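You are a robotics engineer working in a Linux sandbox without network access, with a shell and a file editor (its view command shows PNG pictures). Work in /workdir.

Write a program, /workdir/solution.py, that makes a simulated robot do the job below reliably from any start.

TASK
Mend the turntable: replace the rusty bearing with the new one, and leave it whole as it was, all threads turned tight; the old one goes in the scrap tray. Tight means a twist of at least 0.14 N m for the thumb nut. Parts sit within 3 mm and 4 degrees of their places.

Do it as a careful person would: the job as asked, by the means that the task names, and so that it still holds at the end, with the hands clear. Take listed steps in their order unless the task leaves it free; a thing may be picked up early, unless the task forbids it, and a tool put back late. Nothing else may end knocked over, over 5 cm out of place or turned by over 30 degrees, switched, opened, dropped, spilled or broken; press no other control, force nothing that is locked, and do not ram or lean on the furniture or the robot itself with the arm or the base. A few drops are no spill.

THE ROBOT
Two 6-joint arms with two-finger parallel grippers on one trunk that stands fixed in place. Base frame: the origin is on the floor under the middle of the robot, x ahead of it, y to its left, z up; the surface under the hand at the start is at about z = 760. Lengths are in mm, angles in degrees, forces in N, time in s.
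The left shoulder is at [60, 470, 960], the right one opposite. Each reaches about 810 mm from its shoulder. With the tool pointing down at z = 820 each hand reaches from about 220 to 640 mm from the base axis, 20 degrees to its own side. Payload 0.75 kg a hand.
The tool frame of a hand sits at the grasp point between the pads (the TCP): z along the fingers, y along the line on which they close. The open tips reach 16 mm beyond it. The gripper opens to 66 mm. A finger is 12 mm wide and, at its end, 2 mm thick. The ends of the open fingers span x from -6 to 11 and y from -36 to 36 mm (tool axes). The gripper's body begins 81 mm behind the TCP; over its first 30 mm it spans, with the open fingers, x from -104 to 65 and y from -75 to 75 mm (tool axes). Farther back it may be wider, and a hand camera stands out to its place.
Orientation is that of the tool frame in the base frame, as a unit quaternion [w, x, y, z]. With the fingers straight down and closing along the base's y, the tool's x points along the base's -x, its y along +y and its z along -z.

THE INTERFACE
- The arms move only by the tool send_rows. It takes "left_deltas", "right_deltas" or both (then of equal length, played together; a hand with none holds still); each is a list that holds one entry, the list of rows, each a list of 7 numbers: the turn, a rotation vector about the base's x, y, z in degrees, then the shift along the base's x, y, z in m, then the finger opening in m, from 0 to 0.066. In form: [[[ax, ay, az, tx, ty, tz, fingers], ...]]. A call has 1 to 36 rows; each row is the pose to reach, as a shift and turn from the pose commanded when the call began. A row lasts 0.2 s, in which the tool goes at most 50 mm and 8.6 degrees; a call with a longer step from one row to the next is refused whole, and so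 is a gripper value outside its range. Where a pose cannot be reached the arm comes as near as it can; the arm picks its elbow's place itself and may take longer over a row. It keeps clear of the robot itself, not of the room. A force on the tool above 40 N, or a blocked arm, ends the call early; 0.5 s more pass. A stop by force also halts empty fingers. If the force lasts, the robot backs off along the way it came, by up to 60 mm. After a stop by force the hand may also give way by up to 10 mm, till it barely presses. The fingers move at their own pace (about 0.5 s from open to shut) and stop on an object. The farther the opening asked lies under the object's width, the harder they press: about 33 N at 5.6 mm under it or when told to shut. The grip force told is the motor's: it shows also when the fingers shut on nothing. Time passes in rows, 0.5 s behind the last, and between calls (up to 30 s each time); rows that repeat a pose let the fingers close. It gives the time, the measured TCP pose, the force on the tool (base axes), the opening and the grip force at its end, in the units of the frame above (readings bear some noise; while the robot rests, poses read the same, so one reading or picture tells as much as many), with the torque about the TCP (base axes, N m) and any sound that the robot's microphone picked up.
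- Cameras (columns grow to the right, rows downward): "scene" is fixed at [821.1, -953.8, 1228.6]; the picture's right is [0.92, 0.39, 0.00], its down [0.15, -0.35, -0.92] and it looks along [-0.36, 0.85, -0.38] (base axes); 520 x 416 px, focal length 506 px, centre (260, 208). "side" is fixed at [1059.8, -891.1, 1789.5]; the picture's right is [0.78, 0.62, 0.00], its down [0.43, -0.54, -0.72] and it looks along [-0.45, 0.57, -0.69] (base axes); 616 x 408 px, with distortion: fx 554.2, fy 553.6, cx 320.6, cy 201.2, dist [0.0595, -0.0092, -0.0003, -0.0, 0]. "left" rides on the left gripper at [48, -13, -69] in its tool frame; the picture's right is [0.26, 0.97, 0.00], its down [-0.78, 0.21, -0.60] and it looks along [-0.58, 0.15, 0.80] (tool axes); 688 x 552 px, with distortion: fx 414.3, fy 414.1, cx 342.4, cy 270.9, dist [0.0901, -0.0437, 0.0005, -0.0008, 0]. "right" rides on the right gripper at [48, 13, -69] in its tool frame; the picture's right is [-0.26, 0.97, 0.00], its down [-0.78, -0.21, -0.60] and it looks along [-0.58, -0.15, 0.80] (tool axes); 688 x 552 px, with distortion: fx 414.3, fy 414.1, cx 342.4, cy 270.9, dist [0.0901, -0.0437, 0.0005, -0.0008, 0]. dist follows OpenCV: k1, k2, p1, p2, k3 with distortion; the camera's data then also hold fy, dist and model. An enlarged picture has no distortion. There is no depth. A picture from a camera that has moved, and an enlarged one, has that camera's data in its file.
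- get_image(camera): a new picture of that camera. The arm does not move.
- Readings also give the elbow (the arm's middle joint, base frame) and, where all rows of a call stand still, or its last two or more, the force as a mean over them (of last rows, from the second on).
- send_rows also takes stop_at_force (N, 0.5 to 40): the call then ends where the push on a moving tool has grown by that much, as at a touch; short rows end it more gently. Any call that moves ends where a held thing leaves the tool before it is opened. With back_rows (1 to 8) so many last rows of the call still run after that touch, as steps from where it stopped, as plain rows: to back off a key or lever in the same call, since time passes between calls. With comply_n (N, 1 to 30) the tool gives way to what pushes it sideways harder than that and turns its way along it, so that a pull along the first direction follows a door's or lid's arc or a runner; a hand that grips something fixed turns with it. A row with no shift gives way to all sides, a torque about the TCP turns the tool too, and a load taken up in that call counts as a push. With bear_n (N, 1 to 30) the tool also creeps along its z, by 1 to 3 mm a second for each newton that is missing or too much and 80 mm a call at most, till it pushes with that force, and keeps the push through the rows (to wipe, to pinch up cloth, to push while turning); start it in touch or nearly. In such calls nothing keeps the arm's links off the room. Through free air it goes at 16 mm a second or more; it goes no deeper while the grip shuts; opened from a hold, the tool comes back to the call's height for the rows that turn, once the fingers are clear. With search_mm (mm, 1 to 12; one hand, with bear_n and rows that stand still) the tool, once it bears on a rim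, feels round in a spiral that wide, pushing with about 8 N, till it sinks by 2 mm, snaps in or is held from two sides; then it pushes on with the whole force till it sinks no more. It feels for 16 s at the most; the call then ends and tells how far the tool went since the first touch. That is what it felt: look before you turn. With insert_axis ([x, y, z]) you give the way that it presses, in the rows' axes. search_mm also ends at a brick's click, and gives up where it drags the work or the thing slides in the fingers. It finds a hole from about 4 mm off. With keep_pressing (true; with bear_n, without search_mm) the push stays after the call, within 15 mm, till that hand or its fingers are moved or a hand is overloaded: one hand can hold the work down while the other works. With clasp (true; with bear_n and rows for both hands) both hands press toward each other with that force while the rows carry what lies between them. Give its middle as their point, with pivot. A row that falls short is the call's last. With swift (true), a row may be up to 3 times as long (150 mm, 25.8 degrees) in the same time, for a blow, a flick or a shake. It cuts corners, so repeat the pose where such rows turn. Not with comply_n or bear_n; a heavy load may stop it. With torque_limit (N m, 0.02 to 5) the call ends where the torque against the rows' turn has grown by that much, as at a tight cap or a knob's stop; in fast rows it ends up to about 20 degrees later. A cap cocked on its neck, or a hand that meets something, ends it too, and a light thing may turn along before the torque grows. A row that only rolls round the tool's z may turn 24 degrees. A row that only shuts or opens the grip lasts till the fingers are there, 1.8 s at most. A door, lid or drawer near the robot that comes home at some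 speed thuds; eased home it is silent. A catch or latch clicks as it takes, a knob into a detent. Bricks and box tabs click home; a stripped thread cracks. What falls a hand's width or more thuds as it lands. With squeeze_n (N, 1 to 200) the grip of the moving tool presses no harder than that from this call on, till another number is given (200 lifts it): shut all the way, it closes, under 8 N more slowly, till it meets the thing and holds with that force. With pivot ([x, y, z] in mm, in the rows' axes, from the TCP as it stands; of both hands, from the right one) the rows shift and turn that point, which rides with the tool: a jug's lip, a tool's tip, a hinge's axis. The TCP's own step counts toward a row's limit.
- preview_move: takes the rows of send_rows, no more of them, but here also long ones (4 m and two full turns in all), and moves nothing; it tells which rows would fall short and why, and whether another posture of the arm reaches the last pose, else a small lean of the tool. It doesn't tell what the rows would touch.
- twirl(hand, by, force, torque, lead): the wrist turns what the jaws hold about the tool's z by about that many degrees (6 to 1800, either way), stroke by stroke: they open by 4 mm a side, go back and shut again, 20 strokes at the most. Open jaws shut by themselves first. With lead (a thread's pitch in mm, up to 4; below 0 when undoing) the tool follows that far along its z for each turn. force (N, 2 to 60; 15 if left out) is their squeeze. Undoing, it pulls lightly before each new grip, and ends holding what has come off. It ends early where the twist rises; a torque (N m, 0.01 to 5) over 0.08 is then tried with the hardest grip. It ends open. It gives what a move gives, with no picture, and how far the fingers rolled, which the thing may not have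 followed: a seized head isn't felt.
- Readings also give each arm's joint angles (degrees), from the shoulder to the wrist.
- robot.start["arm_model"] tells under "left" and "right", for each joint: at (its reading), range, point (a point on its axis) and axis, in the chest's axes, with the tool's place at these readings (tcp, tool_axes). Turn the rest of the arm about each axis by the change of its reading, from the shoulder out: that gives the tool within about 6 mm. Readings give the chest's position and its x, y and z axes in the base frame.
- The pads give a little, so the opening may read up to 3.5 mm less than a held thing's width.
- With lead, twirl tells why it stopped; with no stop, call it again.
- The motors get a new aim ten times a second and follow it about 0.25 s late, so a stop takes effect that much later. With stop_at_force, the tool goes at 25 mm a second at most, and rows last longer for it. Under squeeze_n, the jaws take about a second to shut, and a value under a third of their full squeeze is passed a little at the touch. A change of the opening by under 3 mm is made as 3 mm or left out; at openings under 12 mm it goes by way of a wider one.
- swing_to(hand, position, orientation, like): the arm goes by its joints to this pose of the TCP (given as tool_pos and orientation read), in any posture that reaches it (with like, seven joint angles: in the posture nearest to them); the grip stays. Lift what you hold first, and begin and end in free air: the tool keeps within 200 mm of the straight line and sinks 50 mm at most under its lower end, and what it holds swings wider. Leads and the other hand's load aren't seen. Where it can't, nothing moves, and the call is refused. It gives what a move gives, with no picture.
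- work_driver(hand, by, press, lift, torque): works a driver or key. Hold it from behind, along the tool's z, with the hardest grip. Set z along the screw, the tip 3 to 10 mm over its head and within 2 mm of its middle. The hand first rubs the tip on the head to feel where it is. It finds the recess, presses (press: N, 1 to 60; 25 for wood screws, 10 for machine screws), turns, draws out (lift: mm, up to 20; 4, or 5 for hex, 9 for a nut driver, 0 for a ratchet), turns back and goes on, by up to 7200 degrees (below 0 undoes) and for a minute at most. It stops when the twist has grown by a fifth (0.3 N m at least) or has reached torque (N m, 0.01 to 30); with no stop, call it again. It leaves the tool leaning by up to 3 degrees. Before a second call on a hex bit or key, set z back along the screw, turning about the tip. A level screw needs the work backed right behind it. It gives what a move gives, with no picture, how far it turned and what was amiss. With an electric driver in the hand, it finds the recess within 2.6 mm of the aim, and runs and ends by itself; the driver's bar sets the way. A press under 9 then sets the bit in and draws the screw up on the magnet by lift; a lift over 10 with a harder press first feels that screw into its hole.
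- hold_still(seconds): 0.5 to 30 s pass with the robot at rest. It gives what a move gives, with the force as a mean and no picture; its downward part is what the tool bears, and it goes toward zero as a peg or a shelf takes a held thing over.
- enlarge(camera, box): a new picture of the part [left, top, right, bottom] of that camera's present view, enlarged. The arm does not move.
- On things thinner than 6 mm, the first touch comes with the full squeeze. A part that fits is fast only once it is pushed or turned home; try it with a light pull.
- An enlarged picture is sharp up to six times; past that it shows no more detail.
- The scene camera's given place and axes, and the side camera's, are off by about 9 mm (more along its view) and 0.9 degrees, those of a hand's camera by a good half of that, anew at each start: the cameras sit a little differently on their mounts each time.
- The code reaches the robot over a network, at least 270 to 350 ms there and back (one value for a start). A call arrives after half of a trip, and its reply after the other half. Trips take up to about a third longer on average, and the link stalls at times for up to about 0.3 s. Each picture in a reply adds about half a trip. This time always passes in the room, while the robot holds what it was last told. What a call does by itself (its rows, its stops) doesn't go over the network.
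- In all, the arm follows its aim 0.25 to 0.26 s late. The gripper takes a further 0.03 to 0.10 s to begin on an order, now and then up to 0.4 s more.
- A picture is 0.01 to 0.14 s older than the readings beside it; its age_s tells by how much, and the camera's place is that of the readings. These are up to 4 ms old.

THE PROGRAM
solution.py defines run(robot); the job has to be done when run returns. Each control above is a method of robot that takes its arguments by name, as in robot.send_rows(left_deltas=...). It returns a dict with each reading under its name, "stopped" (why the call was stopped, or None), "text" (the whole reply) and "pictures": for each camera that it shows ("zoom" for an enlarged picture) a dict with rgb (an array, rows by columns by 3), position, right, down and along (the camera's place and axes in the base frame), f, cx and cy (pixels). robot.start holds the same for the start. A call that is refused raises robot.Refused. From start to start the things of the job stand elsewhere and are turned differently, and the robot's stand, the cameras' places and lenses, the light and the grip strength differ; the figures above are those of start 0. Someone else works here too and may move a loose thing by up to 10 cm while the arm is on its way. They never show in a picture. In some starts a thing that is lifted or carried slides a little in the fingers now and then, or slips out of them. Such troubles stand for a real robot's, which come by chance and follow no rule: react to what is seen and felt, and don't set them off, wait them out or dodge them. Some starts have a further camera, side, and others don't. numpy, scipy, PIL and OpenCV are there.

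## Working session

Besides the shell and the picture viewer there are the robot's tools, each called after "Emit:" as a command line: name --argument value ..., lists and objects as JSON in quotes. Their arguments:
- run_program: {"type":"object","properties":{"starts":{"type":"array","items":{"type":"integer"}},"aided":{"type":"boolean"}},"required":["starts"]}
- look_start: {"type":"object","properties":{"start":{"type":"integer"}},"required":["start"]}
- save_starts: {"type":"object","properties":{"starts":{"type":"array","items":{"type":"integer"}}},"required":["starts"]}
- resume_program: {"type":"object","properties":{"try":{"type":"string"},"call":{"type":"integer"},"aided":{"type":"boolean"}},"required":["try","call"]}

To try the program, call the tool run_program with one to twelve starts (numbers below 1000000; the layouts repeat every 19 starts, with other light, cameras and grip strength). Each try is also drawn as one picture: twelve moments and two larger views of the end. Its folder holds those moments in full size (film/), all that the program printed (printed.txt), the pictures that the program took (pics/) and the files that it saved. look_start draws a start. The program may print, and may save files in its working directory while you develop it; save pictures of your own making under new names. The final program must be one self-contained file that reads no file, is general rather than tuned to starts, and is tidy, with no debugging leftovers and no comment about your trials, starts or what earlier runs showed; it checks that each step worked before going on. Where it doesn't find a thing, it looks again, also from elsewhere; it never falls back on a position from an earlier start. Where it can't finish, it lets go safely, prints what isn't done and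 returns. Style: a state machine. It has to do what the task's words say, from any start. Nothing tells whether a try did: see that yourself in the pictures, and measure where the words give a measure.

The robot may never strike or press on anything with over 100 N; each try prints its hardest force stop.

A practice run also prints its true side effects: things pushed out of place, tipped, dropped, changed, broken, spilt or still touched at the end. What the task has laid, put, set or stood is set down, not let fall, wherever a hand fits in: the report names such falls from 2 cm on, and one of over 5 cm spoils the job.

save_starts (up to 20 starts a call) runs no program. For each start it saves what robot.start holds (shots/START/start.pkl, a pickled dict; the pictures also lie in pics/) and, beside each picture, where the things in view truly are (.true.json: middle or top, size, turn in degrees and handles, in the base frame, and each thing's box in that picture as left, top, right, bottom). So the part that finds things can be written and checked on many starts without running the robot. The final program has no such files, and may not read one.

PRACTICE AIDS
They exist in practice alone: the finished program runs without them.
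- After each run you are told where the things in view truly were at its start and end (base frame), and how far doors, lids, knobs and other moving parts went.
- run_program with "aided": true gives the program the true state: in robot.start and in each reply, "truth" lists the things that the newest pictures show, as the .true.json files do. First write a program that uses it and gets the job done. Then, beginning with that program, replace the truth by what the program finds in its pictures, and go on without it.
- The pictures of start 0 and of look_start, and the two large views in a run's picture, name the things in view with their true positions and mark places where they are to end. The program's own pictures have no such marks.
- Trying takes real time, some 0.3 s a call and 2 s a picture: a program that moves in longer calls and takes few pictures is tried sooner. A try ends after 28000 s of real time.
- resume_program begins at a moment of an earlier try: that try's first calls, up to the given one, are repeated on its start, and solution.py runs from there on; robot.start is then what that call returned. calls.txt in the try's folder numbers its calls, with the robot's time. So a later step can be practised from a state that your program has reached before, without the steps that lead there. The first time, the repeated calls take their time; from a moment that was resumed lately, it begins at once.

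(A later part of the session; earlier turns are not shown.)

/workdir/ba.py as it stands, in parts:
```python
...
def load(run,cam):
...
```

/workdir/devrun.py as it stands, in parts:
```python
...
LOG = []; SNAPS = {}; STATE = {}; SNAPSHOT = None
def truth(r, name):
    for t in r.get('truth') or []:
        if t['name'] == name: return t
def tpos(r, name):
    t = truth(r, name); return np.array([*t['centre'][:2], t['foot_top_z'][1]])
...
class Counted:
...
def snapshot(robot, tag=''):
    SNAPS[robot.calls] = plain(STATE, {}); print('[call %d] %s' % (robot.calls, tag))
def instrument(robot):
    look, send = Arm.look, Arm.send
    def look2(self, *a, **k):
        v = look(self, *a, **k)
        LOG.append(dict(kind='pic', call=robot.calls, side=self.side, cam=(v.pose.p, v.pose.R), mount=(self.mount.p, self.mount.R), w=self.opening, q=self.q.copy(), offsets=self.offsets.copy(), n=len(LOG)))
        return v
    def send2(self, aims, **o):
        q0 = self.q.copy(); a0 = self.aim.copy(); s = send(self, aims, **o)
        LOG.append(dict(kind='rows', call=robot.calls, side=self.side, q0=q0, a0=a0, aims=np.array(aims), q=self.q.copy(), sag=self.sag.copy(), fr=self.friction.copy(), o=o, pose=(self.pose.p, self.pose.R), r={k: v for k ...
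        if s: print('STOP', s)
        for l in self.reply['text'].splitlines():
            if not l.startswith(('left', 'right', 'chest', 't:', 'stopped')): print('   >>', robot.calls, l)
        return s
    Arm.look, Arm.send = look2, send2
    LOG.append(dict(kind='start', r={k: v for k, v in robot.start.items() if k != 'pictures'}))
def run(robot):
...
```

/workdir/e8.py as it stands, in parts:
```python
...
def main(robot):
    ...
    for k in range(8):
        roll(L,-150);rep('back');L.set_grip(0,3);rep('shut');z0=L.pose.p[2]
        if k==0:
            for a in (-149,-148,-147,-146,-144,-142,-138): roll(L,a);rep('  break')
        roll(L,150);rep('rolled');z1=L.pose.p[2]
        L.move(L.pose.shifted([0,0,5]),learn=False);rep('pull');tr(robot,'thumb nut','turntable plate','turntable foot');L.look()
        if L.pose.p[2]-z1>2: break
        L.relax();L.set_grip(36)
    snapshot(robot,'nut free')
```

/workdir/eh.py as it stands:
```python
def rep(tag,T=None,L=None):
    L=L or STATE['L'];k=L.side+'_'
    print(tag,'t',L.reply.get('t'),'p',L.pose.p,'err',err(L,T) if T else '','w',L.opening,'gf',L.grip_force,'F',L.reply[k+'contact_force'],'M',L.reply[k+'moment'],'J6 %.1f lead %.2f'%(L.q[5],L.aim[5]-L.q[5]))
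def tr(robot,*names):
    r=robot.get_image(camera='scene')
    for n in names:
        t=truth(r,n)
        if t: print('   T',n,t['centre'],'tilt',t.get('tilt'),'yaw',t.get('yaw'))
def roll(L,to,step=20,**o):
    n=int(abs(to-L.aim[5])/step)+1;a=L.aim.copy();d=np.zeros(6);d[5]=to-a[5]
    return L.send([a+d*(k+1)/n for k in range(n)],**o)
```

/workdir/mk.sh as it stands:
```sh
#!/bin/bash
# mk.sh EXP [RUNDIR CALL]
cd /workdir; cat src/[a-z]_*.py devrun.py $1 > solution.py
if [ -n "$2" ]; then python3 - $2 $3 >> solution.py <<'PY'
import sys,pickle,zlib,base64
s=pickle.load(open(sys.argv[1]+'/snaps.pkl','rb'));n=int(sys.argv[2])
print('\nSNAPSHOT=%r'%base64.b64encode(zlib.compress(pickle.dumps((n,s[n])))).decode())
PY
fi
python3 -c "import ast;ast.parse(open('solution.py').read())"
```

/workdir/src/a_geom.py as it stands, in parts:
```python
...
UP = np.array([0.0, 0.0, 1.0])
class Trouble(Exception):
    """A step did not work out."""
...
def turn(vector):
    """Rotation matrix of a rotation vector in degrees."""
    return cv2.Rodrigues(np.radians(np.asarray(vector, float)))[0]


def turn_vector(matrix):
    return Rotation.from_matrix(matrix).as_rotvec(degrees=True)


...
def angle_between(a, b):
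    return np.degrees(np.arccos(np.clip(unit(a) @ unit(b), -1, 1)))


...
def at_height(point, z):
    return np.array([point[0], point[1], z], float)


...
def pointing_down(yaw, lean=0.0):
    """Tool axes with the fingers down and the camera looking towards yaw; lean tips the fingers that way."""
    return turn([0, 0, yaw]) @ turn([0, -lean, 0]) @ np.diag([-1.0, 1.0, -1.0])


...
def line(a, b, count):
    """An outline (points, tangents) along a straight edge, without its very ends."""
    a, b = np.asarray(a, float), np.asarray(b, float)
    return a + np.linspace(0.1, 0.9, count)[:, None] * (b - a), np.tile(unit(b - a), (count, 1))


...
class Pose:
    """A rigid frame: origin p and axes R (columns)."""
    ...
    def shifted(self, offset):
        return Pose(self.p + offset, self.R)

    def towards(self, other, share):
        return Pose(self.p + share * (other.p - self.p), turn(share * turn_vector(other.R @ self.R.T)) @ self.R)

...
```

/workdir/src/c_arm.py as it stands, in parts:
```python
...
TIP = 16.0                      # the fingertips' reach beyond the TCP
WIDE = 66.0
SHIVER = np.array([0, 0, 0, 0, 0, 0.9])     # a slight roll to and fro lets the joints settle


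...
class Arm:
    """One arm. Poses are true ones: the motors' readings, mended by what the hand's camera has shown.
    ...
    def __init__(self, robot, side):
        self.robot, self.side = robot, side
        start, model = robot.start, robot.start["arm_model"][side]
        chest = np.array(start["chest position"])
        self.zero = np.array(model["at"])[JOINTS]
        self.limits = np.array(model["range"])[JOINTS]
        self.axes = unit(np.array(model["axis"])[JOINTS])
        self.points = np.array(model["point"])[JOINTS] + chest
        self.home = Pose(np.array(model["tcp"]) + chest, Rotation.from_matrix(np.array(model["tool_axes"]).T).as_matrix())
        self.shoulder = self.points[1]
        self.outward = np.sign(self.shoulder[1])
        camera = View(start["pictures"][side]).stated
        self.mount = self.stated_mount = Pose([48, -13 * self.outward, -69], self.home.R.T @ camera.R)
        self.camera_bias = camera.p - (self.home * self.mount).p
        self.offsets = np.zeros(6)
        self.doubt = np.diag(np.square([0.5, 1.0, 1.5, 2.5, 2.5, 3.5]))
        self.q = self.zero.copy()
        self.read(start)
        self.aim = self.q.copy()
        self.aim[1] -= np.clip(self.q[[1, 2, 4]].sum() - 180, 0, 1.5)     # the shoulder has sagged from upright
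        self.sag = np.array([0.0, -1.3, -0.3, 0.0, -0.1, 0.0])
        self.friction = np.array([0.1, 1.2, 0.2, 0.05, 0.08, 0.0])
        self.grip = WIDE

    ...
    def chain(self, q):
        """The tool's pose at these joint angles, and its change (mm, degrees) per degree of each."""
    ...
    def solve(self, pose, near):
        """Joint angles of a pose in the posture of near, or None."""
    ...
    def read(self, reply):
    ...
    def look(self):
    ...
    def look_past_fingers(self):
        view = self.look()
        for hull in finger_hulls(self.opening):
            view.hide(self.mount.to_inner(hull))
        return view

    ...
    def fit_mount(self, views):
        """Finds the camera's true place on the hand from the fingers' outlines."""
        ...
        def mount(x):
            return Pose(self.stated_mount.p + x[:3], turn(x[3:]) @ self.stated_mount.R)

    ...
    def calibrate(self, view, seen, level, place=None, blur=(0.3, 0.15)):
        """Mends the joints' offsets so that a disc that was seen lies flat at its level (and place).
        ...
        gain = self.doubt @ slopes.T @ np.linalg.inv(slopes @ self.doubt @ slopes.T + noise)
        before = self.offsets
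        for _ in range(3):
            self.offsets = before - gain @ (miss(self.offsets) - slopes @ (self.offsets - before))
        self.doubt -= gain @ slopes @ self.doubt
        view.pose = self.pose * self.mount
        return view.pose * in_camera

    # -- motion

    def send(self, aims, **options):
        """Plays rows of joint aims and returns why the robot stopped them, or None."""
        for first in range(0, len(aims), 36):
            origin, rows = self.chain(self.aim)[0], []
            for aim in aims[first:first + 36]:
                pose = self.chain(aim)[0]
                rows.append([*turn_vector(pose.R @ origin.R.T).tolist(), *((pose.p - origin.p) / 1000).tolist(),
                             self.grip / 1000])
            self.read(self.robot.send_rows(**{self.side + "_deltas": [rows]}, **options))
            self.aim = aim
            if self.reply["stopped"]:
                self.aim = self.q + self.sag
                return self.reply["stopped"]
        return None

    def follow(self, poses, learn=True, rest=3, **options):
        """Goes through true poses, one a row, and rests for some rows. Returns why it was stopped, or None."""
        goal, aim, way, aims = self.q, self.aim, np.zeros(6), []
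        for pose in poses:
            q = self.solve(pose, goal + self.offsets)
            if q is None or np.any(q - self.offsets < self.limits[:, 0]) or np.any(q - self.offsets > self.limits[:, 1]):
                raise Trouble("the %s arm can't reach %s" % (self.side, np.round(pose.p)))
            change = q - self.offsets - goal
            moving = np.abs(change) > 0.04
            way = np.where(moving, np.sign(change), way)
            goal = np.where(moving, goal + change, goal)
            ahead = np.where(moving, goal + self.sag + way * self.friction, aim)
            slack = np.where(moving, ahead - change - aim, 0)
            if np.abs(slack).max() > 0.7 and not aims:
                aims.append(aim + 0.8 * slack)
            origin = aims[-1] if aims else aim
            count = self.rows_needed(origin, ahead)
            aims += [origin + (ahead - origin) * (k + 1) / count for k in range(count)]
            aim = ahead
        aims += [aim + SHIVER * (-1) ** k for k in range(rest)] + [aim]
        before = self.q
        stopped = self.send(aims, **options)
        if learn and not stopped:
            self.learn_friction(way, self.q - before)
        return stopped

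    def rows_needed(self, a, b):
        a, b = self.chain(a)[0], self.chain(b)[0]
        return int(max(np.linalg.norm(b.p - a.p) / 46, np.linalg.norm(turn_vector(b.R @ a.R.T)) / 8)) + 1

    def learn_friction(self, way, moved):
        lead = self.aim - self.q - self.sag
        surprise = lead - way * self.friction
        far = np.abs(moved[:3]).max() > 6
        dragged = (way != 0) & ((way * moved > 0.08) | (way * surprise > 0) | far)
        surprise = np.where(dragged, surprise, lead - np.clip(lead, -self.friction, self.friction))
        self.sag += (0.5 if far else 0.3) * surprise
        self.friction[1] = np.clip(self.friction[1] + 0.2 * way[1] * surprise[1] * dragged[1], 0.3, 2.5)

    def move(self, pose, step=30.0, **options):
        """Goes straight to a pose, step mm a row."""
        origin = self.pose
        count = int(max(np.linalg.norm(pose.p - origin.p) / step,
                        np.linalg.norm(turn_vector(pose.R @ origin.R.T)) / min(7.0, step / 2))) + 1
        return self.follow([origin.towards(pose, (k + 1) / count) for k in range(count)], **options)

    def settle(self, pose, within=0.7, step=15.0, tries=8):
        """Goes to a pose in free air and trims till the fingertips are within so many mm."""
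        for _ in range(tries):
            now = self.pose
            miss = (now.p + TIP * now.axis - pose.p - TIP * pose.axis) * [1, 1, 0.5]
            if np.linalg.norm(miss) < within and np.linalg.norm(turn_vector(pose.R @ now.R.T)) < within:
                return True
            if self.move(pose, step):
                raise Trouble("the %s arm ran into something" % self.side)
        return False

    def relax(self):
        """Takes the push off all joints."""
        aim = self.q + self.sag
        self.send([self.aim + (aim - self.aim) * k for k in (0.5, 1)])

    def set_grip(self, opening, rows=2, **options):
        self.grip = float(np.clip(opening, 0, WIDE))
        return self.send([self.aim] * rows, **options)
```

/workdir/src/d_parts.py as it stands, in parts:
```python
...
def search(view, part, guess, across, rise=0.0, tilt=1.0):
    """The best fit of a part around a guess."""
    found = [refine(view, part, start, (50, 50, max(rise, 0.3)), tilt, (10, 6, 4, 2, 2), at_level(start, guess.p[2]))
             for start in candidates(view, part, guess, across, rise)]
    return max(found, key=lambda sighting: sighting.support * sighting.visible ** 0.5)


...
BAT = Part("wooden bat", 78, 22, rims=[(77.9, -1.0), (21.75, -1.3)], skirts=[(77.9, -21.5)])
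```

Emit:
run_program --starts '[8,3]'

```text
start 8: the program ran to its end; ended at 70 s after 38 calls; force stops 0; side effects: none; picture: runs/012_start8/film.png
truly, at the start (base frame, mm): turntable foot middle [434.0, 73.0, 824.0], turned -108.0 degrees; new bearing middle [374.0, -150.0, 776.0], turned -100.0 degrees; turntable plate middle [434.0, 73.0, 843.0], turned -108.0 degrees; wooden bat middle [434.0, 73.0, 867.0], turned -108.0 degrees; thumb nut middle [434.0, 73.0, 872.0], turned -108.0 degrees; rusty bearing middle [434.0, 73.0, 816.0], turned -108.0 degrees; whirler scrap top [462.0, -177.0, 774.0], turned -90.0 degrees; scrap tray middle [462.0, -177.0, 783.0], turned -90.0 degrees; repair board middle [401.0, 47.0, 778.0], turned -90.0 degrees
truly, at the end (base frame, mm): turntable foot middle [434.0, 73.0, 824.0], turned -108.0 degrees; new bearing middle [374.0, -150.0, 776.0], turned -100.0 degrees; turntable plate middle [434.0, 73.0, 843.0], turned -108.0 degrees; wooden bat middle [434.0, 73.0, 867.0], turned -108.0 degrees; thumb nut middle [434.0, 73.0, 872.0], turned -108.0 degrees; rusty bearing middle [434.0, 73.0, 816.0], turned -108.0 degrees; whirler scrap top [462.0, -177.0, 774.0], turned -90.0 degrees; repair board middle [401.0, 47.0, 778.0], turned -90.0 degrees; scrap tray middle [462.0, -177.0, 783.0], turned -90.0 degrees; phone middle [659.0, 283.0, 765.0], turned -126.0 degrees; painted plate middle [699.0, -18.0, 771.0], turned -90.0 degrees; palette middle [799.0, 142.0, 766.0], turned -52.0 degrees
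, 7.8, 7.0]
right_moment: [-0.25, 0.23, 0.0]
right_grip_width: 66.0
right_gripper_force: 0.1
right_joint angles: [52.6, 20.3, 0.0, 64.7, 0.0, 95.6, 52.5]
right_elbow: [157.1, -343.0, 1221.1]
chest position: [-0.1, -0.0, 960.0]
chest axes: [[1.0, 0.0, 0.0], [0.0, 1.0, 0.0], [0.0, 0.0, 1.0]]
swing 0 lead [ 0.02 -0.41 -0.45 -0.08 -0.21  0.2 ] z 974.3
swing -90 lead [ 0.08 -0.46 -0.4  -0.1   0.2   0.3 ] z 974.0
swing -170 lead [ 0.   -0.48 -0.44 -0.09  0.08  0.3 ] z 973.7
swing -90 lead [ 0.02 -0.56 -0.43 -0.08 -0.13  0.3 ] z 973.1
swing 0 lead [-0.01 -0.57 -0.43  0.01 -0.02  0.3 ] z 972.9
swing 90 lead [ 0.02 -0.64 -0.37 -0.18  0.18  0.3 ] z 972.7
swing 170 lead [ 0.03 -0.67 -0.41 -0.08  0.2   0.  ] z 972.2
swing 90 lead [ 0.02 -0.68 -0.42  0.02  0.2   0.  ] z 972.1
swing 0 lead [-0.   -0.7  -0.45  0.01 -0.12  0.2 ] z 971.8
STOP stopped in row 2 (left hand): the force on the tool changed by as much as was asked; the commanded pose now lies on the row's line, as far along as the tool got
t: 36.4
left_tool_pos: [398.7, 131.4, 972.0]
left_orientation: [-0.01, 0.384, 0.923, 0.004]
left_contact_force: [0.3, 0.4, 0.5]
left_moment: [0.07, 0.17, -0.04]
left_grip_width: 66.0
left_gripper_force: 0.1
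left_joint angles: [45.0, 26.0, 0.0, 70.1, 0.0, 85.2, -0.2]
left_elbow: [191.1, 339.0, 1204.0]
right_tool_pos: [337.6, -107.4, 1047.3]
right_orientation: [-0.003, 0.0, 1.0, -0.004]
right_contact_force: [0.8, 0.0, -0.2]
right_moment: [0.01, 0.01, 0.02]
right_grip_width: 66.0
right_gripper_force: 0.0
right_joint angles: [52.6, 20.3, 0.0, 64.7, 0.0, 95.6, 52.5]
right_elbow: [157.1, -343.0, 1221.1]
left joints allow a turn about the tool's z of: [170.0, -170.0]
chest position: [-0.1, -0.0, 960.0]
chest axes: [[1.0, 0.0, 0.0], [0.0, 1.0, 0.0], [0.0, 0.0, 1.0]]
stopped in row 2 (left hand): the force on the tool changed by as much as was asked; the commanded pose now lies on the row's line, as far along as the tool got
[44.99 26.   70.09 -0.   85.2  -0.2 ]
stop 0 lead [ 0.   -0.01 -0.4  -0.1   1.    0.1 ] z 969.8
stop -90 lead [ 0.92 -0.69  1.71 -2.19 -2.    1.  ] z 975.3
stop -170 lead [ 0.21 -2.21  4.3  -0.5  -5.09  0.5 ] z 976.1
stop -90 lead [ 0.74 -2.31  2.11 -2.18 -2.19  0.9 ] z 963.8
stop 0 lead [ 0.07 -0.9  -0.71 -0.11  1.29  0.2 ] z 960.7
stop 90 lead [-0.83 -0.9   1.9   2.19 -2.2  -0.7 ] z 974.6
stop 170 lead [-0.23 -2.15  4.16  0.49 -5.01 -0.1 ] z 975.9
stop 90 lead [-0.98 -2.1   1.82  2.21 -1.98 -1.  ] z 964.1
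stop 0 lead [ 0.01 -0.99 -0.6  -0.1   1.2   0.1 ] z 960.5

start 3: the program ran to its end; ended at 68 s after 38 calls; force stops 0; side effects: none; picture: runs/012_start3/film.png
truly, at the start (base frame, mm): turntable foot middle [356.0, 59.0, 824.0], turned -69.0 degrees; new bearing middle [314.0, -217.0, 776.0], turned -10.0 degrees; turntable plate middle [356.0, 59.0, 843.0], turned -69.0 degrees; wooden bat middle [356.0, 59.0, 867.0], turned -69.0 degrees; thumb nut middle [356.0, 59.0, 872.0], turned -69.0 degrees; rusty bearing middle [356.0, 59.0, 816.0], turned -69.0 degrees; whirler scrap top [412.0, -198.0, 774.0], turned -91.0 degrees; scrap tray middle [412.0, -198.0, 783.0], turned -91.0 degrees; repair board middle [354.0, 28.0, 778.0], turned -91.0 degrees; phone middle [609.0, 233.0, 765.0], turned -126.0 degrees; turntable leaflet middle [351.0, -530.0, 893.0], turned -93.0 degrees; painted plate middle [649.0, -68.0, 771.0], turned -90.0 degrees
truly, at the end (base frame, mm): turntable foot middle [356.0, 59.0, 824.0], turned -69.0 degrees; new bearing middle [314.0, -217.0, 776.0], turned -10.0 degrees; turntable plate middle [356.0, 59.0, 843.0], turned -69.0 degrees; wooden bat middle [356.0, 59.0, 867.0], turned -69.0 degrees; thumb nut middle [356.0, 59.0, 872.0], turned -69.0 degrees; rusty bearing middle [356.0, 59.0, 816.0], turned -69.0 degrees; whirler scrap top [412.0, -198.0, 774.0], turned -91.0 degrees; repair board middle [354.0, 28.0, 778.0], turned -91.0 degrees; scrap tray middle [412.0, -198.0, 783.0], turned -91.0 degrees; phone middle [609.0, 233.0, 765.0], turned -126.0 degrees; painted plate middle [649.0, -68.0, 771.0], turned -90.0 degrees; palette middle [749.0, 92.0, 766.0], turned -52.0 degrees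; turntable leaflet middle [351.0, -530.0, 893.0], turned -93.0 degrees
-1.2, -0.8]
right_moment: [0.13, -0.2, -0.04]
right_grip_width: 66.0
right_gripper_force: 0.1
right_joint angles: [50.1, 6.9, 0.0, 83.3, 0.1, 90.5, 50.0]
right_elbow: [121.0, -397.0, 1250.9]
chest position: [0.0, -0.1, 960.0]
chest axes: [[1.0, 0.0, 0.0], [0.0, 1.0, 0.0], [0.0, 0.0, 1.0]]
swing 0 lead [-0.09 -0.39 -0.57  0.01  0.05 -0.  ] z 973.8
swing -90 lead [-0.1  -0.4  -0.57  0.11  0.06  0.2 ] z 973.7
swing -170 lead [-0.08 -0.49 -0.48  0.12  0.05  0.2 ] z 973.4
swing -90 lead [-0.07 -0.52 -0.41  0.02  0.04  0.3 ] z 973.5
swing 0 lead [-0.04 -0.56 -0.42  0.09  0.15  0.3 ] z 973.1
swing 90 lead [-0.03 -0.59 -0.51  0.09  0.12 -0.  ] z 972.4
swing 170 lead [-0.02 -0.6  -0.5  -0.1   0.14  0.2 ] z 972.4
swing 90 lead [-0.02 -0.64 -0.41  0.    0.04  0.3 ] z 972.6
swing 0 lead [-0.   -0.7  -0.39  0.11  0.04  0.3 ] z 972.1
STOP stopped in row 1 (left hand): the force on the tool changed by as much as was asked; the commanded pose now lies on the row's line, as far along as the tool got
t: 35.4
left_tool_pos: [399.5, 131.1, 971.6]
left_orientation: [-0.007, 0.384, 0.923, 0.004]
left_contact_force: [6.2, -7.5, 4.3]
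left_moment: [0.25, 0.23, 0.01]
left_grip_width: 66.0
left_gripper_force: 0.1
left_joint angles: [45.0, 25.9, 0.0, 70.2, -0.1, 84.8, -0.2]
left_elbow: [191.0, 338.9, 1204.1]
right_tool_pos: [311.7, -168.9, 1049.5]
right_orientation: [-0.006, 0.0, 1.0, -0.005]
right_contact_force: [0.9, 0.1, -0.2]
right_moment: [0.0, -0.02, -0.02]
right_grip_width: 66.0
right_gripper_force: 0.0
right_joint angles: [50.0, 7.0, 0.0, 83.3, 0.2, 90.6, 50.0]
right_elbow: [121.0, -397.0, 1250.9]
left joints allow a turn about the tool's z of: [170.0, -170.0]
chest position: [0.0, -0.1, 960.0]
chest axes: [[1.0, 0.0, 0.0], [0.0, 1.0, 0.0], [0.0, 0.0, 1.0]]
stopped in row 1 (left hand): the force on the tool changed by as much as was asked; the commanded pose now lies on the row's line, as far along as the tool got
[44.98 25.94 70.23 -0.11 84.81 -0.2 ]
stop 0 lead [-0.   -0.03  0.03 -0.1  -0.21  0.1 ] z 971.6
stop -90 lead [ 0.38 -0.55  1.62 -1.01 -2.01  0.4 ] z 975.6
stop -170 lead [ 0.08 -1.36  3.06 -0.01 -3.77 -0.1 ] z 976.4
stop -90 lead [ 0.39 -1.37  2.13 -1.1  -2.19  0.6 ] z 971.4
stop 0 lead [ 0.07 -1.25  0.23 -0.11 -0.2   0.2 ] z 962.5
stop 90 lead [-0.51 -1.18  1.03  1.2  -1.69 -0.8 ] z 967.4
stop 170 lead [-0.3  -1.34  3.03  0.5  -3.6  -0.3 ] z 976.4
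stop 90 lead [-0.44 -1.33  1.83  1.28 -2.02 -0.6 ] z 970.2
stop 0 lead [-0.12 -1.22  0.25  0.09 -0.2   0.  ] z 962.8
```

```bash
cd /workdir; cat runs/012*/printed.txt | grep -v '^right_\|^chest\|^left_[ecmg]' | cut -c1-190
```

```text
t: 1.6
left_tool_pos: [396.6, 132.1, 974.3]
left_orientation: [-0.011, 0.381, 0.924, 0.005]
left_joint angles: [45.1, 25.6, 0.0, 70.3, 0.0, 85.6, 0.2]
swing 0 lead [-0.09 -0.39 -0.57  0.01  0.05 -0.  ] z 973.8
swing -90 lead [-0.1  -0.4  -0.57  0.11  0.06  0.2 ] z 973.7
swing -170 lead [-0.08 -0.49 -0.48  0.12  0.05  0.2 ] z 973.4
swing -90 lead [-0.07 -0.52 -0.41  0.02  0.04  0.3 ] z 973.5
swing 0 lead [-0.04 -0.56 -0.42  0.09  0.15  0.3 ] z 973.1
swing 90 lead [-0.03 -0.59 -0.51  0.09  0.12 -0.  ] z 972.4
swing 170 lead [-0.02 -0.6  -0.5  -0.1   0.14  0.2 ] z 972.4
swing 90 lead [-0.02 -0.64 -0.41  0.    0.04  0.3 ] z 972.6
swing 0 lead [-0.   -0.7  -0.39  0.11  0.04  0.3 ] z 972.1
STOP stopped in row 1 (left hand): the force on the tool changed by as much as was asked; the commanded pose now lies on the row's line, as far along as the tool got
t: 35.4
left_tool_pos: [399.5, 131.1, 971.6]
left_orientation: [-0.007, 0.384, 0.923, 0.004]
left_joint angles: [45.0, 25.9, 0.0, 70.2, -0.1, 84.8, -0.2]
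left joints allow a turn about the tool's z of: [170.0, -170.0]
stopped in row 1 (left hand): the force on the tool changed by as much as was asked; the commanded pose now lies on the row's line, as far along as the tool got
[44.98 25.94 70.23 -0.11 84.81 -0.2 ]
stop 0 lead [-0.   -0.03  0.03 -0.1  -0.21  0.1 ] z 971.6
stop -90 lead [ 0.38 -0.55  1.62 -1.01 -2.01  0.4 ] z 975.6
stop -170 lead [ 0.08 -1.36  3.06 -0.01 -3.77 -0.1 ] z 976.4
stop -90 lead [ 0.39 -1.37  2.13 -1.1  -2.19  0.6 ] z 971.4
stop 0 lead [ 0.07 -1.25  0.23 -0.11 -0.2   0.2 ] z 962.5
stop 90 lead [-0.51 -1.18  1.03  1.2  -1.69 -0.8 ] z 967.4
stop 170 lead [-0.3  -1.34  3.03  0.5  -3.6  -0.3 ] z 976.4
stop 90 lead [-0.44 -1.33  1.83  1.28 -2.02 -0.6 ] z 970.2
stop 0 lead [-0.12 -1.22  0.25  0.09 -0.2   0.  ] z 962.8
t: 1.6
left_tool_pos: [395.9, 132.8, 974.0]
left_orientation: [-0.01, 0.381, 0.925, 0.004]
left_joint angles: [45.1, 25.4, 0.0, 70.8, 0.0, 85.2, 0.3]
swing 0 lead [ 0.02 -0.41 -0.45 -0.08 -0.21  0.2 ] z 974.3
swing -90 lead [ 0.08 -0.46 -0.4  -0.1   0.2   0.3 ] z 974.0
swing -170 lead [ 0.   -0.48 -0.44 -0.09  0.08  0.3 ] z 973.7
swing -90 lead [ 0.02 -0.56 -0.43 -0.08 -0.13  0.3 ] z 973.1
swing 0 lead [-0.01 -0.57 -0.43  0.01 -0.02  0.3 ] z 972.9
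swing 90 lead [ 0.02 -0.64 -0.37 -0.18  0.18  0.3 ] z 972.7
swing 170 lead [ 0.03 -0.67 -0.41 -0.08  0.2   0.  ] z 972.2
swing 90 lead [ 0.02 -0.68 -0.42  0.02  0.2   0.  ] z 972.1
swing 0 lead [-0.   -0.7  -0.45  0.01 -0.12  0.2 ] z 971.8
STOP stopped in row 2 (left hand): the force on the tool changed by as much as was asked; the commanded pose now lies on the row's line, as far along as the tool got
t: 36.4
left_tool_pos: [398.7, 131.4, 972.0]
left_orientation: [-0.01, 0.384, 0.923, 0.004]
left_joint angles: [45.0, 26.0, 0.0, 70.1, 0.0, 85.2, -0.2]
left joints allow a turn about the tool's z of: [170.0, -170.0]
stopped in row 2 (left hand): the force on the tool changed by as much as was asked; the commanded pose now lies on the row's line, as far along as the tool got
[44.99 26.   70.09 -0.   85.2  -0.2 ]
stop 0 lead [ 0.   -0.01 -0.4  -0.1   1.    0.1 ] z 969.8
stop -90 lead [ 0.92 -0.69  1.71 -2.19 -2.    1.  ] z 975.3
stop -170 lead [ 0.21 -2.21  4.3  -0.5  -5.09  0.5 ] z 976.1
stop -90 lead [ 0.74 -2.31  2.11 -2.18 -2.19  0.9 ] z 963.8
stop 0 lead [ 0.07 -0.9  -0.71 -0.11  1.29  0.2 ] z 960.7
stop 90 lead [-0.83 -0.9   1.9   2.19 -2.2  -0.7 ] z 974.6
stop 170 lead [-0.23 -2.15  4.16  0.49 -5.01 -0.1 ] z 975.9
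stop 90 lead [-0.98 -2.1   1.82  2.21 -1.98 -1.  ] z 964.1
stop 0 lead [ 0.01 -0.99 -0.6  -0.1   1.2   0.1 ] z 960.5
```

```bash
cd /workdir
cat eh.py > e9.py; cat >> e9.py <<'EOF'
def swing(L,q):
    T=L.chain(q)[0];x,y,z,w=Rotation.from_matrix(T.R).as_quat();q0=L.q.copy();a0=L.aim.copy()
    r=L.robot.swing_to(hand='left',position=T.p.tolist(),orientation=[w,x,y,z],like=np.insert(q,2,0).tolist());L.read(r);L.aim=q
    LOG.append(dict(kind='swing',q0=q0,a0=a0,aims=[q],q=L.q.copy(),t=r['t']))
def main(robot):
    L=Arm(robot,'left');R=Arm(robot,'right');STATE.update(L=L);c=tpos(robot.start,'wooden bat')
    swing(L,L.solve(Pose(c+[0,0,80],pointing_down(-45)),L.q))
    base=L.aim.copy();rng=np.random.default_rng(1)
    for i in range(24):
        d=rng.choice([-1,1],6)*(np.array([0.35,2.6,1.3,0.5,0.9,0.7])+rng.uniform(0,1,6)*np.array([0.4,0.6,1.0,0.2,0.6,0.5]))
        a=L.aim+d
        for j in range(6):
            if abs(a[j]-base[j])>[1.5,4,3,1,2,2][j]: a[j]=L.aim[j]-d[j]
        swing(L,a)
    swing(L,L.aim+[1,3,-2,1,1,1])
    for i in range(12):
        q0=L.q.copy();swing(L,L.aim+[0.03,0.06,-0.12,0.05,0.06,0.1]);print(L.reply['t'],L.q-q0,L.aim-L.q)
EOF
./mk.sh e9.py
cat > an5.py <<'EOF'
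from dev import *
L=pickle.load(open('runs/013_start8/log.pkl','rb'))
class Rb: pass
rb=Rb();rb.start=pickle.load(open('shots/8/start.pkl','rb'));A_=Arm(rb,'left')
E=[e for e in L if e['kind']=='swing'][1:25]
J=A_.chain(E[0]['q'])[1];Rz=turn([0,0,45.5]);J=np.vstack([Rz@J[:3],Rz@J[3:]])
way=np.array([np.sign(e['aims'][-1]-e['a0']) for e in E]);lead=np.array([e['aims'][-1]-e['q'] for e in E]);dq=np.array([e['q']-e['q0'] for e in E])
res=np.zeros_like(lead)
for j in range(6):
    A=np.c_[np.ones(24),way[:,j]];x=np.linalg.lstsq(A,lead[:,j],rcond=None)[0];res[:,j]=lead[:,j]-A@x;print(j,x,res[:,j].std().round(3))
print((res@J.T).std(0),np.diff([e['t'] for e in E]))
for w,l,r,d in list(zip(way,lead,res,dq))[:12]: print(w.astype(int),l,r,d)
EOF
```

```text
(no output)
```

Emit:
run_program --starts '[8]' --aided true

```text
start 8: the program ran to its end; ended at 44 s after 38 calls; force stops 0; side effects: none; picture: runs/013_start8/film.png
truly, at the start (base frame, mm): turntable foot middle [434.0, 73.0, 824.0], turned -108.0 degrees; new bearing middle [374.0, -150.0, 776.0], turned -100.0 degrees; turntable plate middle [434.0, 73.0, 843.0], turned -108.0 degrees; wooden bat middle [434.0, 73.0, 867.0], turned -108.0 degrees; thumb nut middle [434.0, 73.0, 872.0], turned -108.0 degrees; rusty bearing middle [434.0, 73.0, 816.0], turned -108.0 degrees; whirler scrap top [462.0, -177.0, 774.0], turned -90.0 degrees; scrap tray middle [462.0, -177.0, 783.0], turned -90.0 degrees; repair board middle [401.0, 47.0, 778.0], turned -90.0 degrees
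truly, at the end (base frame, mm): turntable foot middle [434.0, 73.0, 824.0], turned -108.0 degrees; new bearing middle [374.0, -150.0, 776.0], turned -100.0 degrees; turntable plate middle [434.0, 73.0, 843.0], turned -108.0 degrees; wooden bat middle [434.0, 73.0, 867.0], turned -108.0 degrees; thumb nut middle [434.0, 73.0, 872.0], turned -108.0 degrees; rusty bearing middle [434.0, 73.0, 816.0], turned -108.0 degrees; whirler scrap top [462.0, -177.0, 774.0], turned -90.0 degrees; repair board middle [401.0, 47.0, 778.0], turned -90.0 degrees; scrap tray middle [462.0, -177.0, 783.0], turned -90.0 degrees; painted plate middle [699.0, -18.0, 771.0], turned -90.0 degrees; phone middle [659.0, 283.0, 765.0], turned -126.0 degrees; palette middle [799.0, 142.0, 766.0], turned -52.0 degrees
31.7 [-0.01  0.03 -0.08  0.1   0.    0.  ] [ 0.2  -0.12 -1.39 -0.01  0.53  0.09]
32.8 [ 0.01  0.07 -0.2   0.01  0.01  0.1 ] [ 0.22 -0.14 -1.3   0.04  0.58  0.09]
33.9 [ 0.06  0.19 -0.4  -0.01  0.21  0.  ] [ 0.19 -0.27 -1.02  0.1   0.43  0.19]
35.0 [ 0.04  0.   -0.01  0.01 -0.01  0.1 ] [ 0.18 -0.21 -1.14  0.14  0.5   0.19]
36.0 [ 0.04  0.03 -0.09  0.01 -0.01 -0.  ] [ 0.17 -0.18 -1.17  0.18  0.57  0.29]
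37.1 [ 0.08  0.03 -0.03 -0.01  0.01  0.1 ] [ 0.13 -0.15 -1.26  0.23  0.62  0.29]
38.3 [ 0.05  0.05 -0.07 -0.02 -0.    0.  ] [ 0.1  -0.15 -1.31  0.3   0.68  0.39]
39.4 [ 0.04  0.   -0.02  0.01  0.08  0.1 ] [ 0.1  -0.09 -1.41  0.34  0.66  0.39]
40.4 [ 0.07  0.01 -0.07 -0.01  0.02  0.4 ] [ 0.06 -0.04 -1.46  0.4   0.7   0.09]
41.5 [ 0.04  0.   -0.01  0.01 -0.01  0.1 ] [ 0.05  0.02 -1.57  0.44  0.77  0.09]
42.6 [ 0.01  0.35 -0.63  0.5   0.4  -0.  ] [ 0.07 -0.27 -1.07 -0.02  0.42  0.19]
43.7 [ 0.    0.   -0.    0.   -0.01 -0.  ] [ 0.1  -0.21 -1.18  0.03  0.49  0.29]
```

```bash
cd /workdir; python3 an5.py
```

```text
0 [-0.01  0.16] 0.064
1 [-1.6   1.37] 0.134
2 [-0.48  0.42] 0.247
3 [-0.01  0.17] 0.151
4 [0.09 0.24] 0.242
5 [-0.02  0.24] 0.11
[0.48 0.35 0.95 0.15 0.19 0.1 ] [1.1 1.1 1.2 1.1 1.2 1.1 1.2 1.2 1.1 1.1 1.1 1.2 1.2 1.1 1.2 1.1 1.2 1.1 1.2 1.2 1.2 1.2 1.1]
[-1  1  1  1 -1 -1] [-0.21 -0.32  0.16  0.18 -0.23 -0.22] [-0.04 -0.09  0.22  0.03 -0.08  0.03] [-0.71  2.65  0.9   0.49 -1.03 -1.2 ]
[-1 -1 -1 -1  1  1] [-0.09 -3.16 -0.62 -0.31 -0.04  0.08] [ 0.08 -0.2   0.28 -0.13 -0.36 -0.14] [-0.6  -0.23 -0.83 -0.1   0.79  0.6 ]
[ 1 -1  1 -1 -1  1] [ 0.16 -2.95  0.13 -0.21 -0.11  0.35] [ 0.    0.02  0.19 -0.03  0.04  0.13] [ 0.22 -3.11  1.53 -0.79 -1.26  0.7 ]
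[ 1  1 -1  1  1 -1] [ 0.02 -0.33 -0.8   0.35  0.18 -0.4 ] [-0.13 -0.1   0.11  0.2  -0.14 -0.15] [ 0.69  0.05 -0.99  0.1   0.98 -0.4 ]
[-1 -1  1  1  1 -1] [-0.17 -2.87  0.05  0.16  0.31 -0.32] [-0.    0.09  0.11  0.01 -0.01 -0.07] [-0.18 -0.44  1.31  0.81  0.93 -1.2 ]
[ 1  1 -1 -1  1  1] [ 0.22 -0.04 -1.26 -0.4   0.33  0.28] [ 0.07  0.19 -0.36 -0.22  0.01  0.06] [ 0.01  0.26 -0.67 -0.1   0.99  0.5 ]
[-1 -1 -1 -1 -1  1] [-0.26 -2.71 -1.08  0.05  0.05  0.1 ] [-0.09  0.25 -0.18  0.23  0.2  -0.12] [-0.21 -0.45 -1.96 -1.   -0.63  1.2 ]
[-1  1  1  1  1 -1] [-0.17  0.04 -0.31  0.15  0.73 -0.34] [-0.    0.27 -0.25 -0.    0.4  -0.09] [-0.53  0.23  1.33  0.59  0.32 -0.5 ]
[ 1  1 -1 -1 -1  1] [ 0.08 -0.24 -0.9   0.08 -0.29  0.09] [-0.08 -0.01 -0.    0.26 -0.14 -0.13] [ 0.11  3.29 -1.62 -0.6  -0.41  0.6 ]
[ 1 -1  1  1  1 -1] [ 0.12 -2.94 -0.06  0.1   0.43 -0.17] [-0.03  0.02 -0.   -0.05  0.11  0.08] [ 0.64  0.06  1.29  0.51  0.41 -0.6 ]
[-1  1  1 -1 -1 -1] [-0.21 -0.39  0.36  0.09 -0.45 -0.16] [-0.04 -0.16  0.42  0.27 -0.3   0.09] [-0.02  0.21  1.3  -0.51 -0.41 -0.9 ]
[-1 -1 -1  1 -1 -1] [-0.18 -2.94 -1.05  0.16 -0.09 -0.26] [-0.02  0.02 -0.15  0.01  0.06 -0.01] [-0.72 -0.43 -0.7   0.49 -1.58 -0.7 ]
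```

```bash
cd /workdir
python3 - <<'EOF'
s=open('src/c_arm.py').read()
i=s.index('    # -- motion')
s=s[:i]+'''    # -- motion

    def joints_for(self, pose, near):
        """The motors' readings at a true pose."""
        q = self.solve(pose, near + self.offsets)
        if q is None or np.any(q - self.offsets < self.limits[:, 0]) or np.any(q - self.offsets > self.limits[:, 1]):
            raise Trouble("the %s arm can't reach %s" % (self.side, np.round(pose.p)))
        return q - self.offsets

    def neutral(self, q):
        """The aim under which no joint pushes either way at q."""
        tool, jacobian = self.chain(q)
        weight = -self.load * UP / 1000
        torques = np.degrees(jacobian[:3].T @ weight) + jacobian[3:].T @ np.cross(tool.R @ self.load_centre, weight)
        return q + self.sag - torques / STIFFNESS

    def ahead(self, goal, q, aim):
        """The aim that drags the joints from q to the goal, and the way in which each of them goes."""
        way = np.sign(goal - q) * (np.abs(goal - q) > 0.04)
        neutral = self.neutral(goal)
        return np.where(way == 0, np.clip(aim, neutral - self.friction, neutral + self.friction),
                        neutral + way * self.friction), way

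    def send(self, aims, grips=None, **options):
        """Plays rows of joint aims and openings. Returns why the robot stopped them, or None."""
        if not self.aim_known:
            self.swing(self.neutral(self.q))
        grips = [self.grip] * len(aims) if grips is None else grips
        for first in range(0, len(aims), 36):
            origin, rows = self.chain(self.aim)[0], []
            for aim, self.grip in zip(aims[first:first + 36], grips[first:]):
                pose = self.chain(aim)[0]
                rows.append([*turn_vector(pose.R @ origin.R.T).tolist(), *((pose.p - origin.p) / 1000).tolist(),
                             self.grip / 1000])
            self.read(self.robot.send_rows(**{self.side + "_deltas": [rows]}, **options))
            self.aim, self.aim_known = aim, not self.reply["stopped"]
            if self.reply["stopped"]:
                self.aim = self.neutral(self.q)
                return self.reply["stopped"]
        return None

    def swing(self, aim):
        """Sets the aim outright: finer than rows, but not in a straight line. For short ways."""
        pose = self.chain(aim)[0]
        x, y, z, w = Rotation.from_matrix(pose.R).as_quat().tolist()
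        self.read(self.robot.swing_to(hand=self.side, position=pose.p.tolist(), orientation=[w, x, y, z],
                                      like=np.insert(aim, 2, 0).tolist()))
        self.aim, self.aim_known = aim, not self.reply["stopped"]
        return self.reply["stopped"]

    def follow(self, poses, **options):
        """Goes through true poses, one a row. Returns why it was stopped, or None."""
        q, aims = self.q, [self.aim if self.aim_known else self.neutral(self.q)]
        for pose in poses:
            goal = self.joints_for(pose, q)
            aim, way = self.ahead(goal, q, aims[-1])
            slack = aim - aims[-1] - (goal - q)
            if len(aims) == 1 and np.abs(slack).max() > 0.7:
                aims.append(aims[0] + 0.8 * slack)
            a, b = self.chain(aims[-1])[0], self.chain(aim)[0]
            count = int(max(np.linalg.norm(b.p - a.p) / 46, np.linalg.norm(turn_vector(b.R @ a.R.T)) / 8)) + 1
            aims += list(np.linspace(aims[-1], aim, count + 1)[1:])
            q = np.where(way == 0, q, goal)
        return self.send(aims[1:], **options)

    def move(self, pose, step=30.0, **options):
        """Goes straight to a pose, step mm a row."""
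        origin = self.pose
        count = int(max(np.linalg.norm(pose.p - origin.p) / step,
                        np.linalg.norm(turn_vector(pose.R @ origin.R.T)) / min(7.5, step / 2))) + 1
        return self.follow([origin.towards(pose, (k + 1) / count) for k in range(count)], **options)

    def hop(self, pose, learn=True):
        """Makes a short, fine move. In free air it learns how far the joints sag and drag."""
        before = self.q
        aim, way = self.ahead(self.joints_for(pose, self.q), self.q, self.aim)
        stopped = self.swing(aim)
        if learn and not stopped:
            lead = aim - self.neutral(self.q)
            surprise = lead - way * self.friction
            dragged = (way != 0) & ((way * (self.q - before) > 0.08) | (way * surprise > 0))
            surprise = np.where(dragged, surprise, lead - np.clip(lead, -self.friction, self.friction))
            self.sag += 0.3 * surprise
            self.friction[1] = np.clip(self.friction[1] + 0.2 * way[1] * surprise[1] * dragged[1], 0.3, 2.5)
        return stopped

    def settle(self, pose, within=0.6, tries=8):
        """Trims in free air till the fingertips are within so many mm of a nearby pose."""
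        for _ in range(tries):
            now = self.pose
            miss = (now.p + TIP * now.axis - pose.p - TIP * pose.axis) * [1, 1, 0.45]
            if np.linalg.norm(miss) < within and angle_between(now.axis, pose.axis) < within:
                return True
            if self.hop(pose):
                raise Trouble("the %s arm ran into something" % self.side)
        return False

    def relax(self):
        """Takes the push off all joints."""
        self.swing(self.neutral(self.q))

    def set_grip(self, opening, rows=2, **options):
        return self.send([self.aim] * rows, [float(np.clip(opening, 0, WIDE))] * rows, **options)

    def roll(self, to, grip, rise=0.0, step=23.0, **options):
        """Sets the fingers, then rolls the wrist to a joint angle while the tool rises by so many mm."""
        goal = self.aim + np.linalg.solve(self.chain(self.aim)[1], np.append(rise * UP, np.zeros(3)))
        goal[5] = to
        aims = list(np.linspace(self.aim, goal, int(abs(to - self.aim[5]) / step) + 2))[grip == self.grip:]
        return self.send(aims, [grip] * len(aims), **options)
'''
s=s.replace('''        self.aim = self.q.copy()
        self.aim[1] -= np.clip(self.q[[1, 2, 4]].sum() - 180, 0, 1.5)     # the shoulder has sagged from upright
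        self.sag = np.array([0.0, -1.3, -0.3, 0.0, -0.1, 0.0])
        self.friction = np.array([0.1, 1.2, 0.2, 0.05, 0.08, 0.0])
''','''        self.aim, self.aim_known = self.q.copy(), False
        self.sag = np.array([0.0, -1.3, -0.45, 0.0, 0.05, 0.0])
        self.friction = np.array([0.16, 1.25, 0.4, 0.17, 0.24, 0.24])
        self.load, self.load_centre = 0.0, np.zeros(3)
''')
s=s.replace("SHIVER = np.array([0, 0, 0, 0, 0, 0.9])     # a slight roll to and fro lets the joints settle\n","STIFFNESS = np.array([3.0, 4.5, 2.5, 0.27, 0.6, 0.25])     # of the joints, N m a degree\n")
open('src/c_arm.py','w').write(s)
s=open('devrun.py').read()
s=s.replace("def send2(self, aims, **o):","def send2(self, aims, grips=None, **o):").replace("s = send(self, aims, **o)","s = send(self, aims, grips, **o)")
s=s.replace("    Arm.look, Arm.send = look2, send2\n","""    swing = Arm.swing
    def swing2(self, aim):
        q0 = self.q.copy(); a0 = self.aim.copy(); s = swing(self, aim)
        LOG.append(dict(kind='swing', call=robot.calls, side=self.side, q0=q0, a0=a0, aims=np.array([aim]), q=self.q.copy(), sag=self.sag.copy(), fr=self.friction.copy(), load=self.load, pose=(self.pose.p, self.pose.R), r={k: v for k, v in self.reply.items() if k != 'pictures'}))
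        for l in self.reply['text'].splitlines():
            if not l.startswith(('left', 'right', 'chest', 't:')): print('   >>', robot.calls, l)
        return s
    Arm.look, Arm.send, Arm.swing = look2, send2, swing2
""")
open('devrun.py','w').write(s)
s=open('eh.py').read();s=s[:s.index('def roll')];open('eh.py','w').write(s)
EOF
cat eh.py > e10.py; cat >> e10.py <<'EOF'
def main(robot):
    L=Arm(robot,'left');R=Arm(robot,'right');c=tpos(robot.start,'wooden bat');b=np.array(truth(robot.start,'repair board')['centre'])
    STATE.update(L=L,R=R,c=c,b=b)
    R.move(Pose([260,-190,1080],pointing_down(0)))
    L.move(Pose(at_height(c+[-40,90,0],1000),pointing_down(-30,-10)))
    v1=L.look();L.set_grip(30);v2=L.look();L.set_grip(61)
    print('mount',L.fit_mount([v1,v2]),L.mount.p,turn_vector(L.mount.R@L.stated_mount.R.T))
    place=None;g=Pose(c)
    for d,yaw,lean in (([-50,0,90],0,0),([0,70,80],-90,0),([0,0,60],-45,0)):
        L.move(Pose(c+d,pointing_down(yaw,lean)));v=L.look_past_fingers()
        s=search(v,BAT,g,25,12,5)
        g=L.calibrate(v,s.pose,878,place);place=g.p;print('   ',g.p,g.axis,L.offsets)
    yaw=-20;Rg=pointing_down(yaw)
    def batgrip(centre,depth): return Pose(centre+Rg@[-2.9,50.5,depth-TIP],Rg)
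    L.move(batgrip(place,-25));v=L.look_past_fingers();s=search(v,BAT,g,5,3,2);g=L.calibrate(v,s.pose,878,place);print(s.pose.p,g.p)
    for d in (-5,7):
        T=batgrip(place,d);print(L.settle(T,0.8));rep('down',T)
    L.set_grip(0,2);rep('shut',T);L.load,L.load_centre=3.8,np.array([2.9,-50,20])
    for d in (0,-10,-35):
        T=batgrip(place,d);L.hop(T,False);rep('up',T)
    rest=np.array([b[0]+70,b[1]+235,795+22])+at_height(place-c,0)
    L.move(batgrip(at_height(rest,915),0))
    T=batgrip(rest,-3);L.move(T,15);rep('over',T);L.settle(T,1);rep('over',T)
    T=batgrip(rest,10);L.hop(T,False);rep('set',T);L.load=0;L.relax();L.set_grip(64,2);rep('open')
    L.move(batgrip(rest,-90),15)
    STATE['place']=place;STATE['rest']=rest
    L.set_grip(36);Rg=pointing_down(-45-160)
    L.move(Pose(at_height(place,930),pointing_down(-45)));L.roll(-160,36)
    L.move(Pose(at_height(place,900),Rg));z=884.5
    snapshot(robot,'over nut')
    for k in range(13):
        T=Pose(at_height(place,z),Rg);print(L.settle(T,0.8),robot.calls);rep('nut',T)
        z0=L.pose.p[2];L.roll(165,0);rep('rolled');z1=L.pose.p[2];print('rise',z1-z0);z+=1.13
        if k>3:
            snapshot(robot,'rolled %d'%k);L.hop(L.pose.shifted([0,0,4]),False);rep('pull')
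        tr(robot,'thumb nut','turntable foot')
        if k>3: L.look()
        if L.pose.p[2]-z1>1.5: break
        L.relax();L.roll(-160,35)
    snapshot(robot,'nut free')
EOF
./mk.sh e10.py
```

```text
(no output)
```

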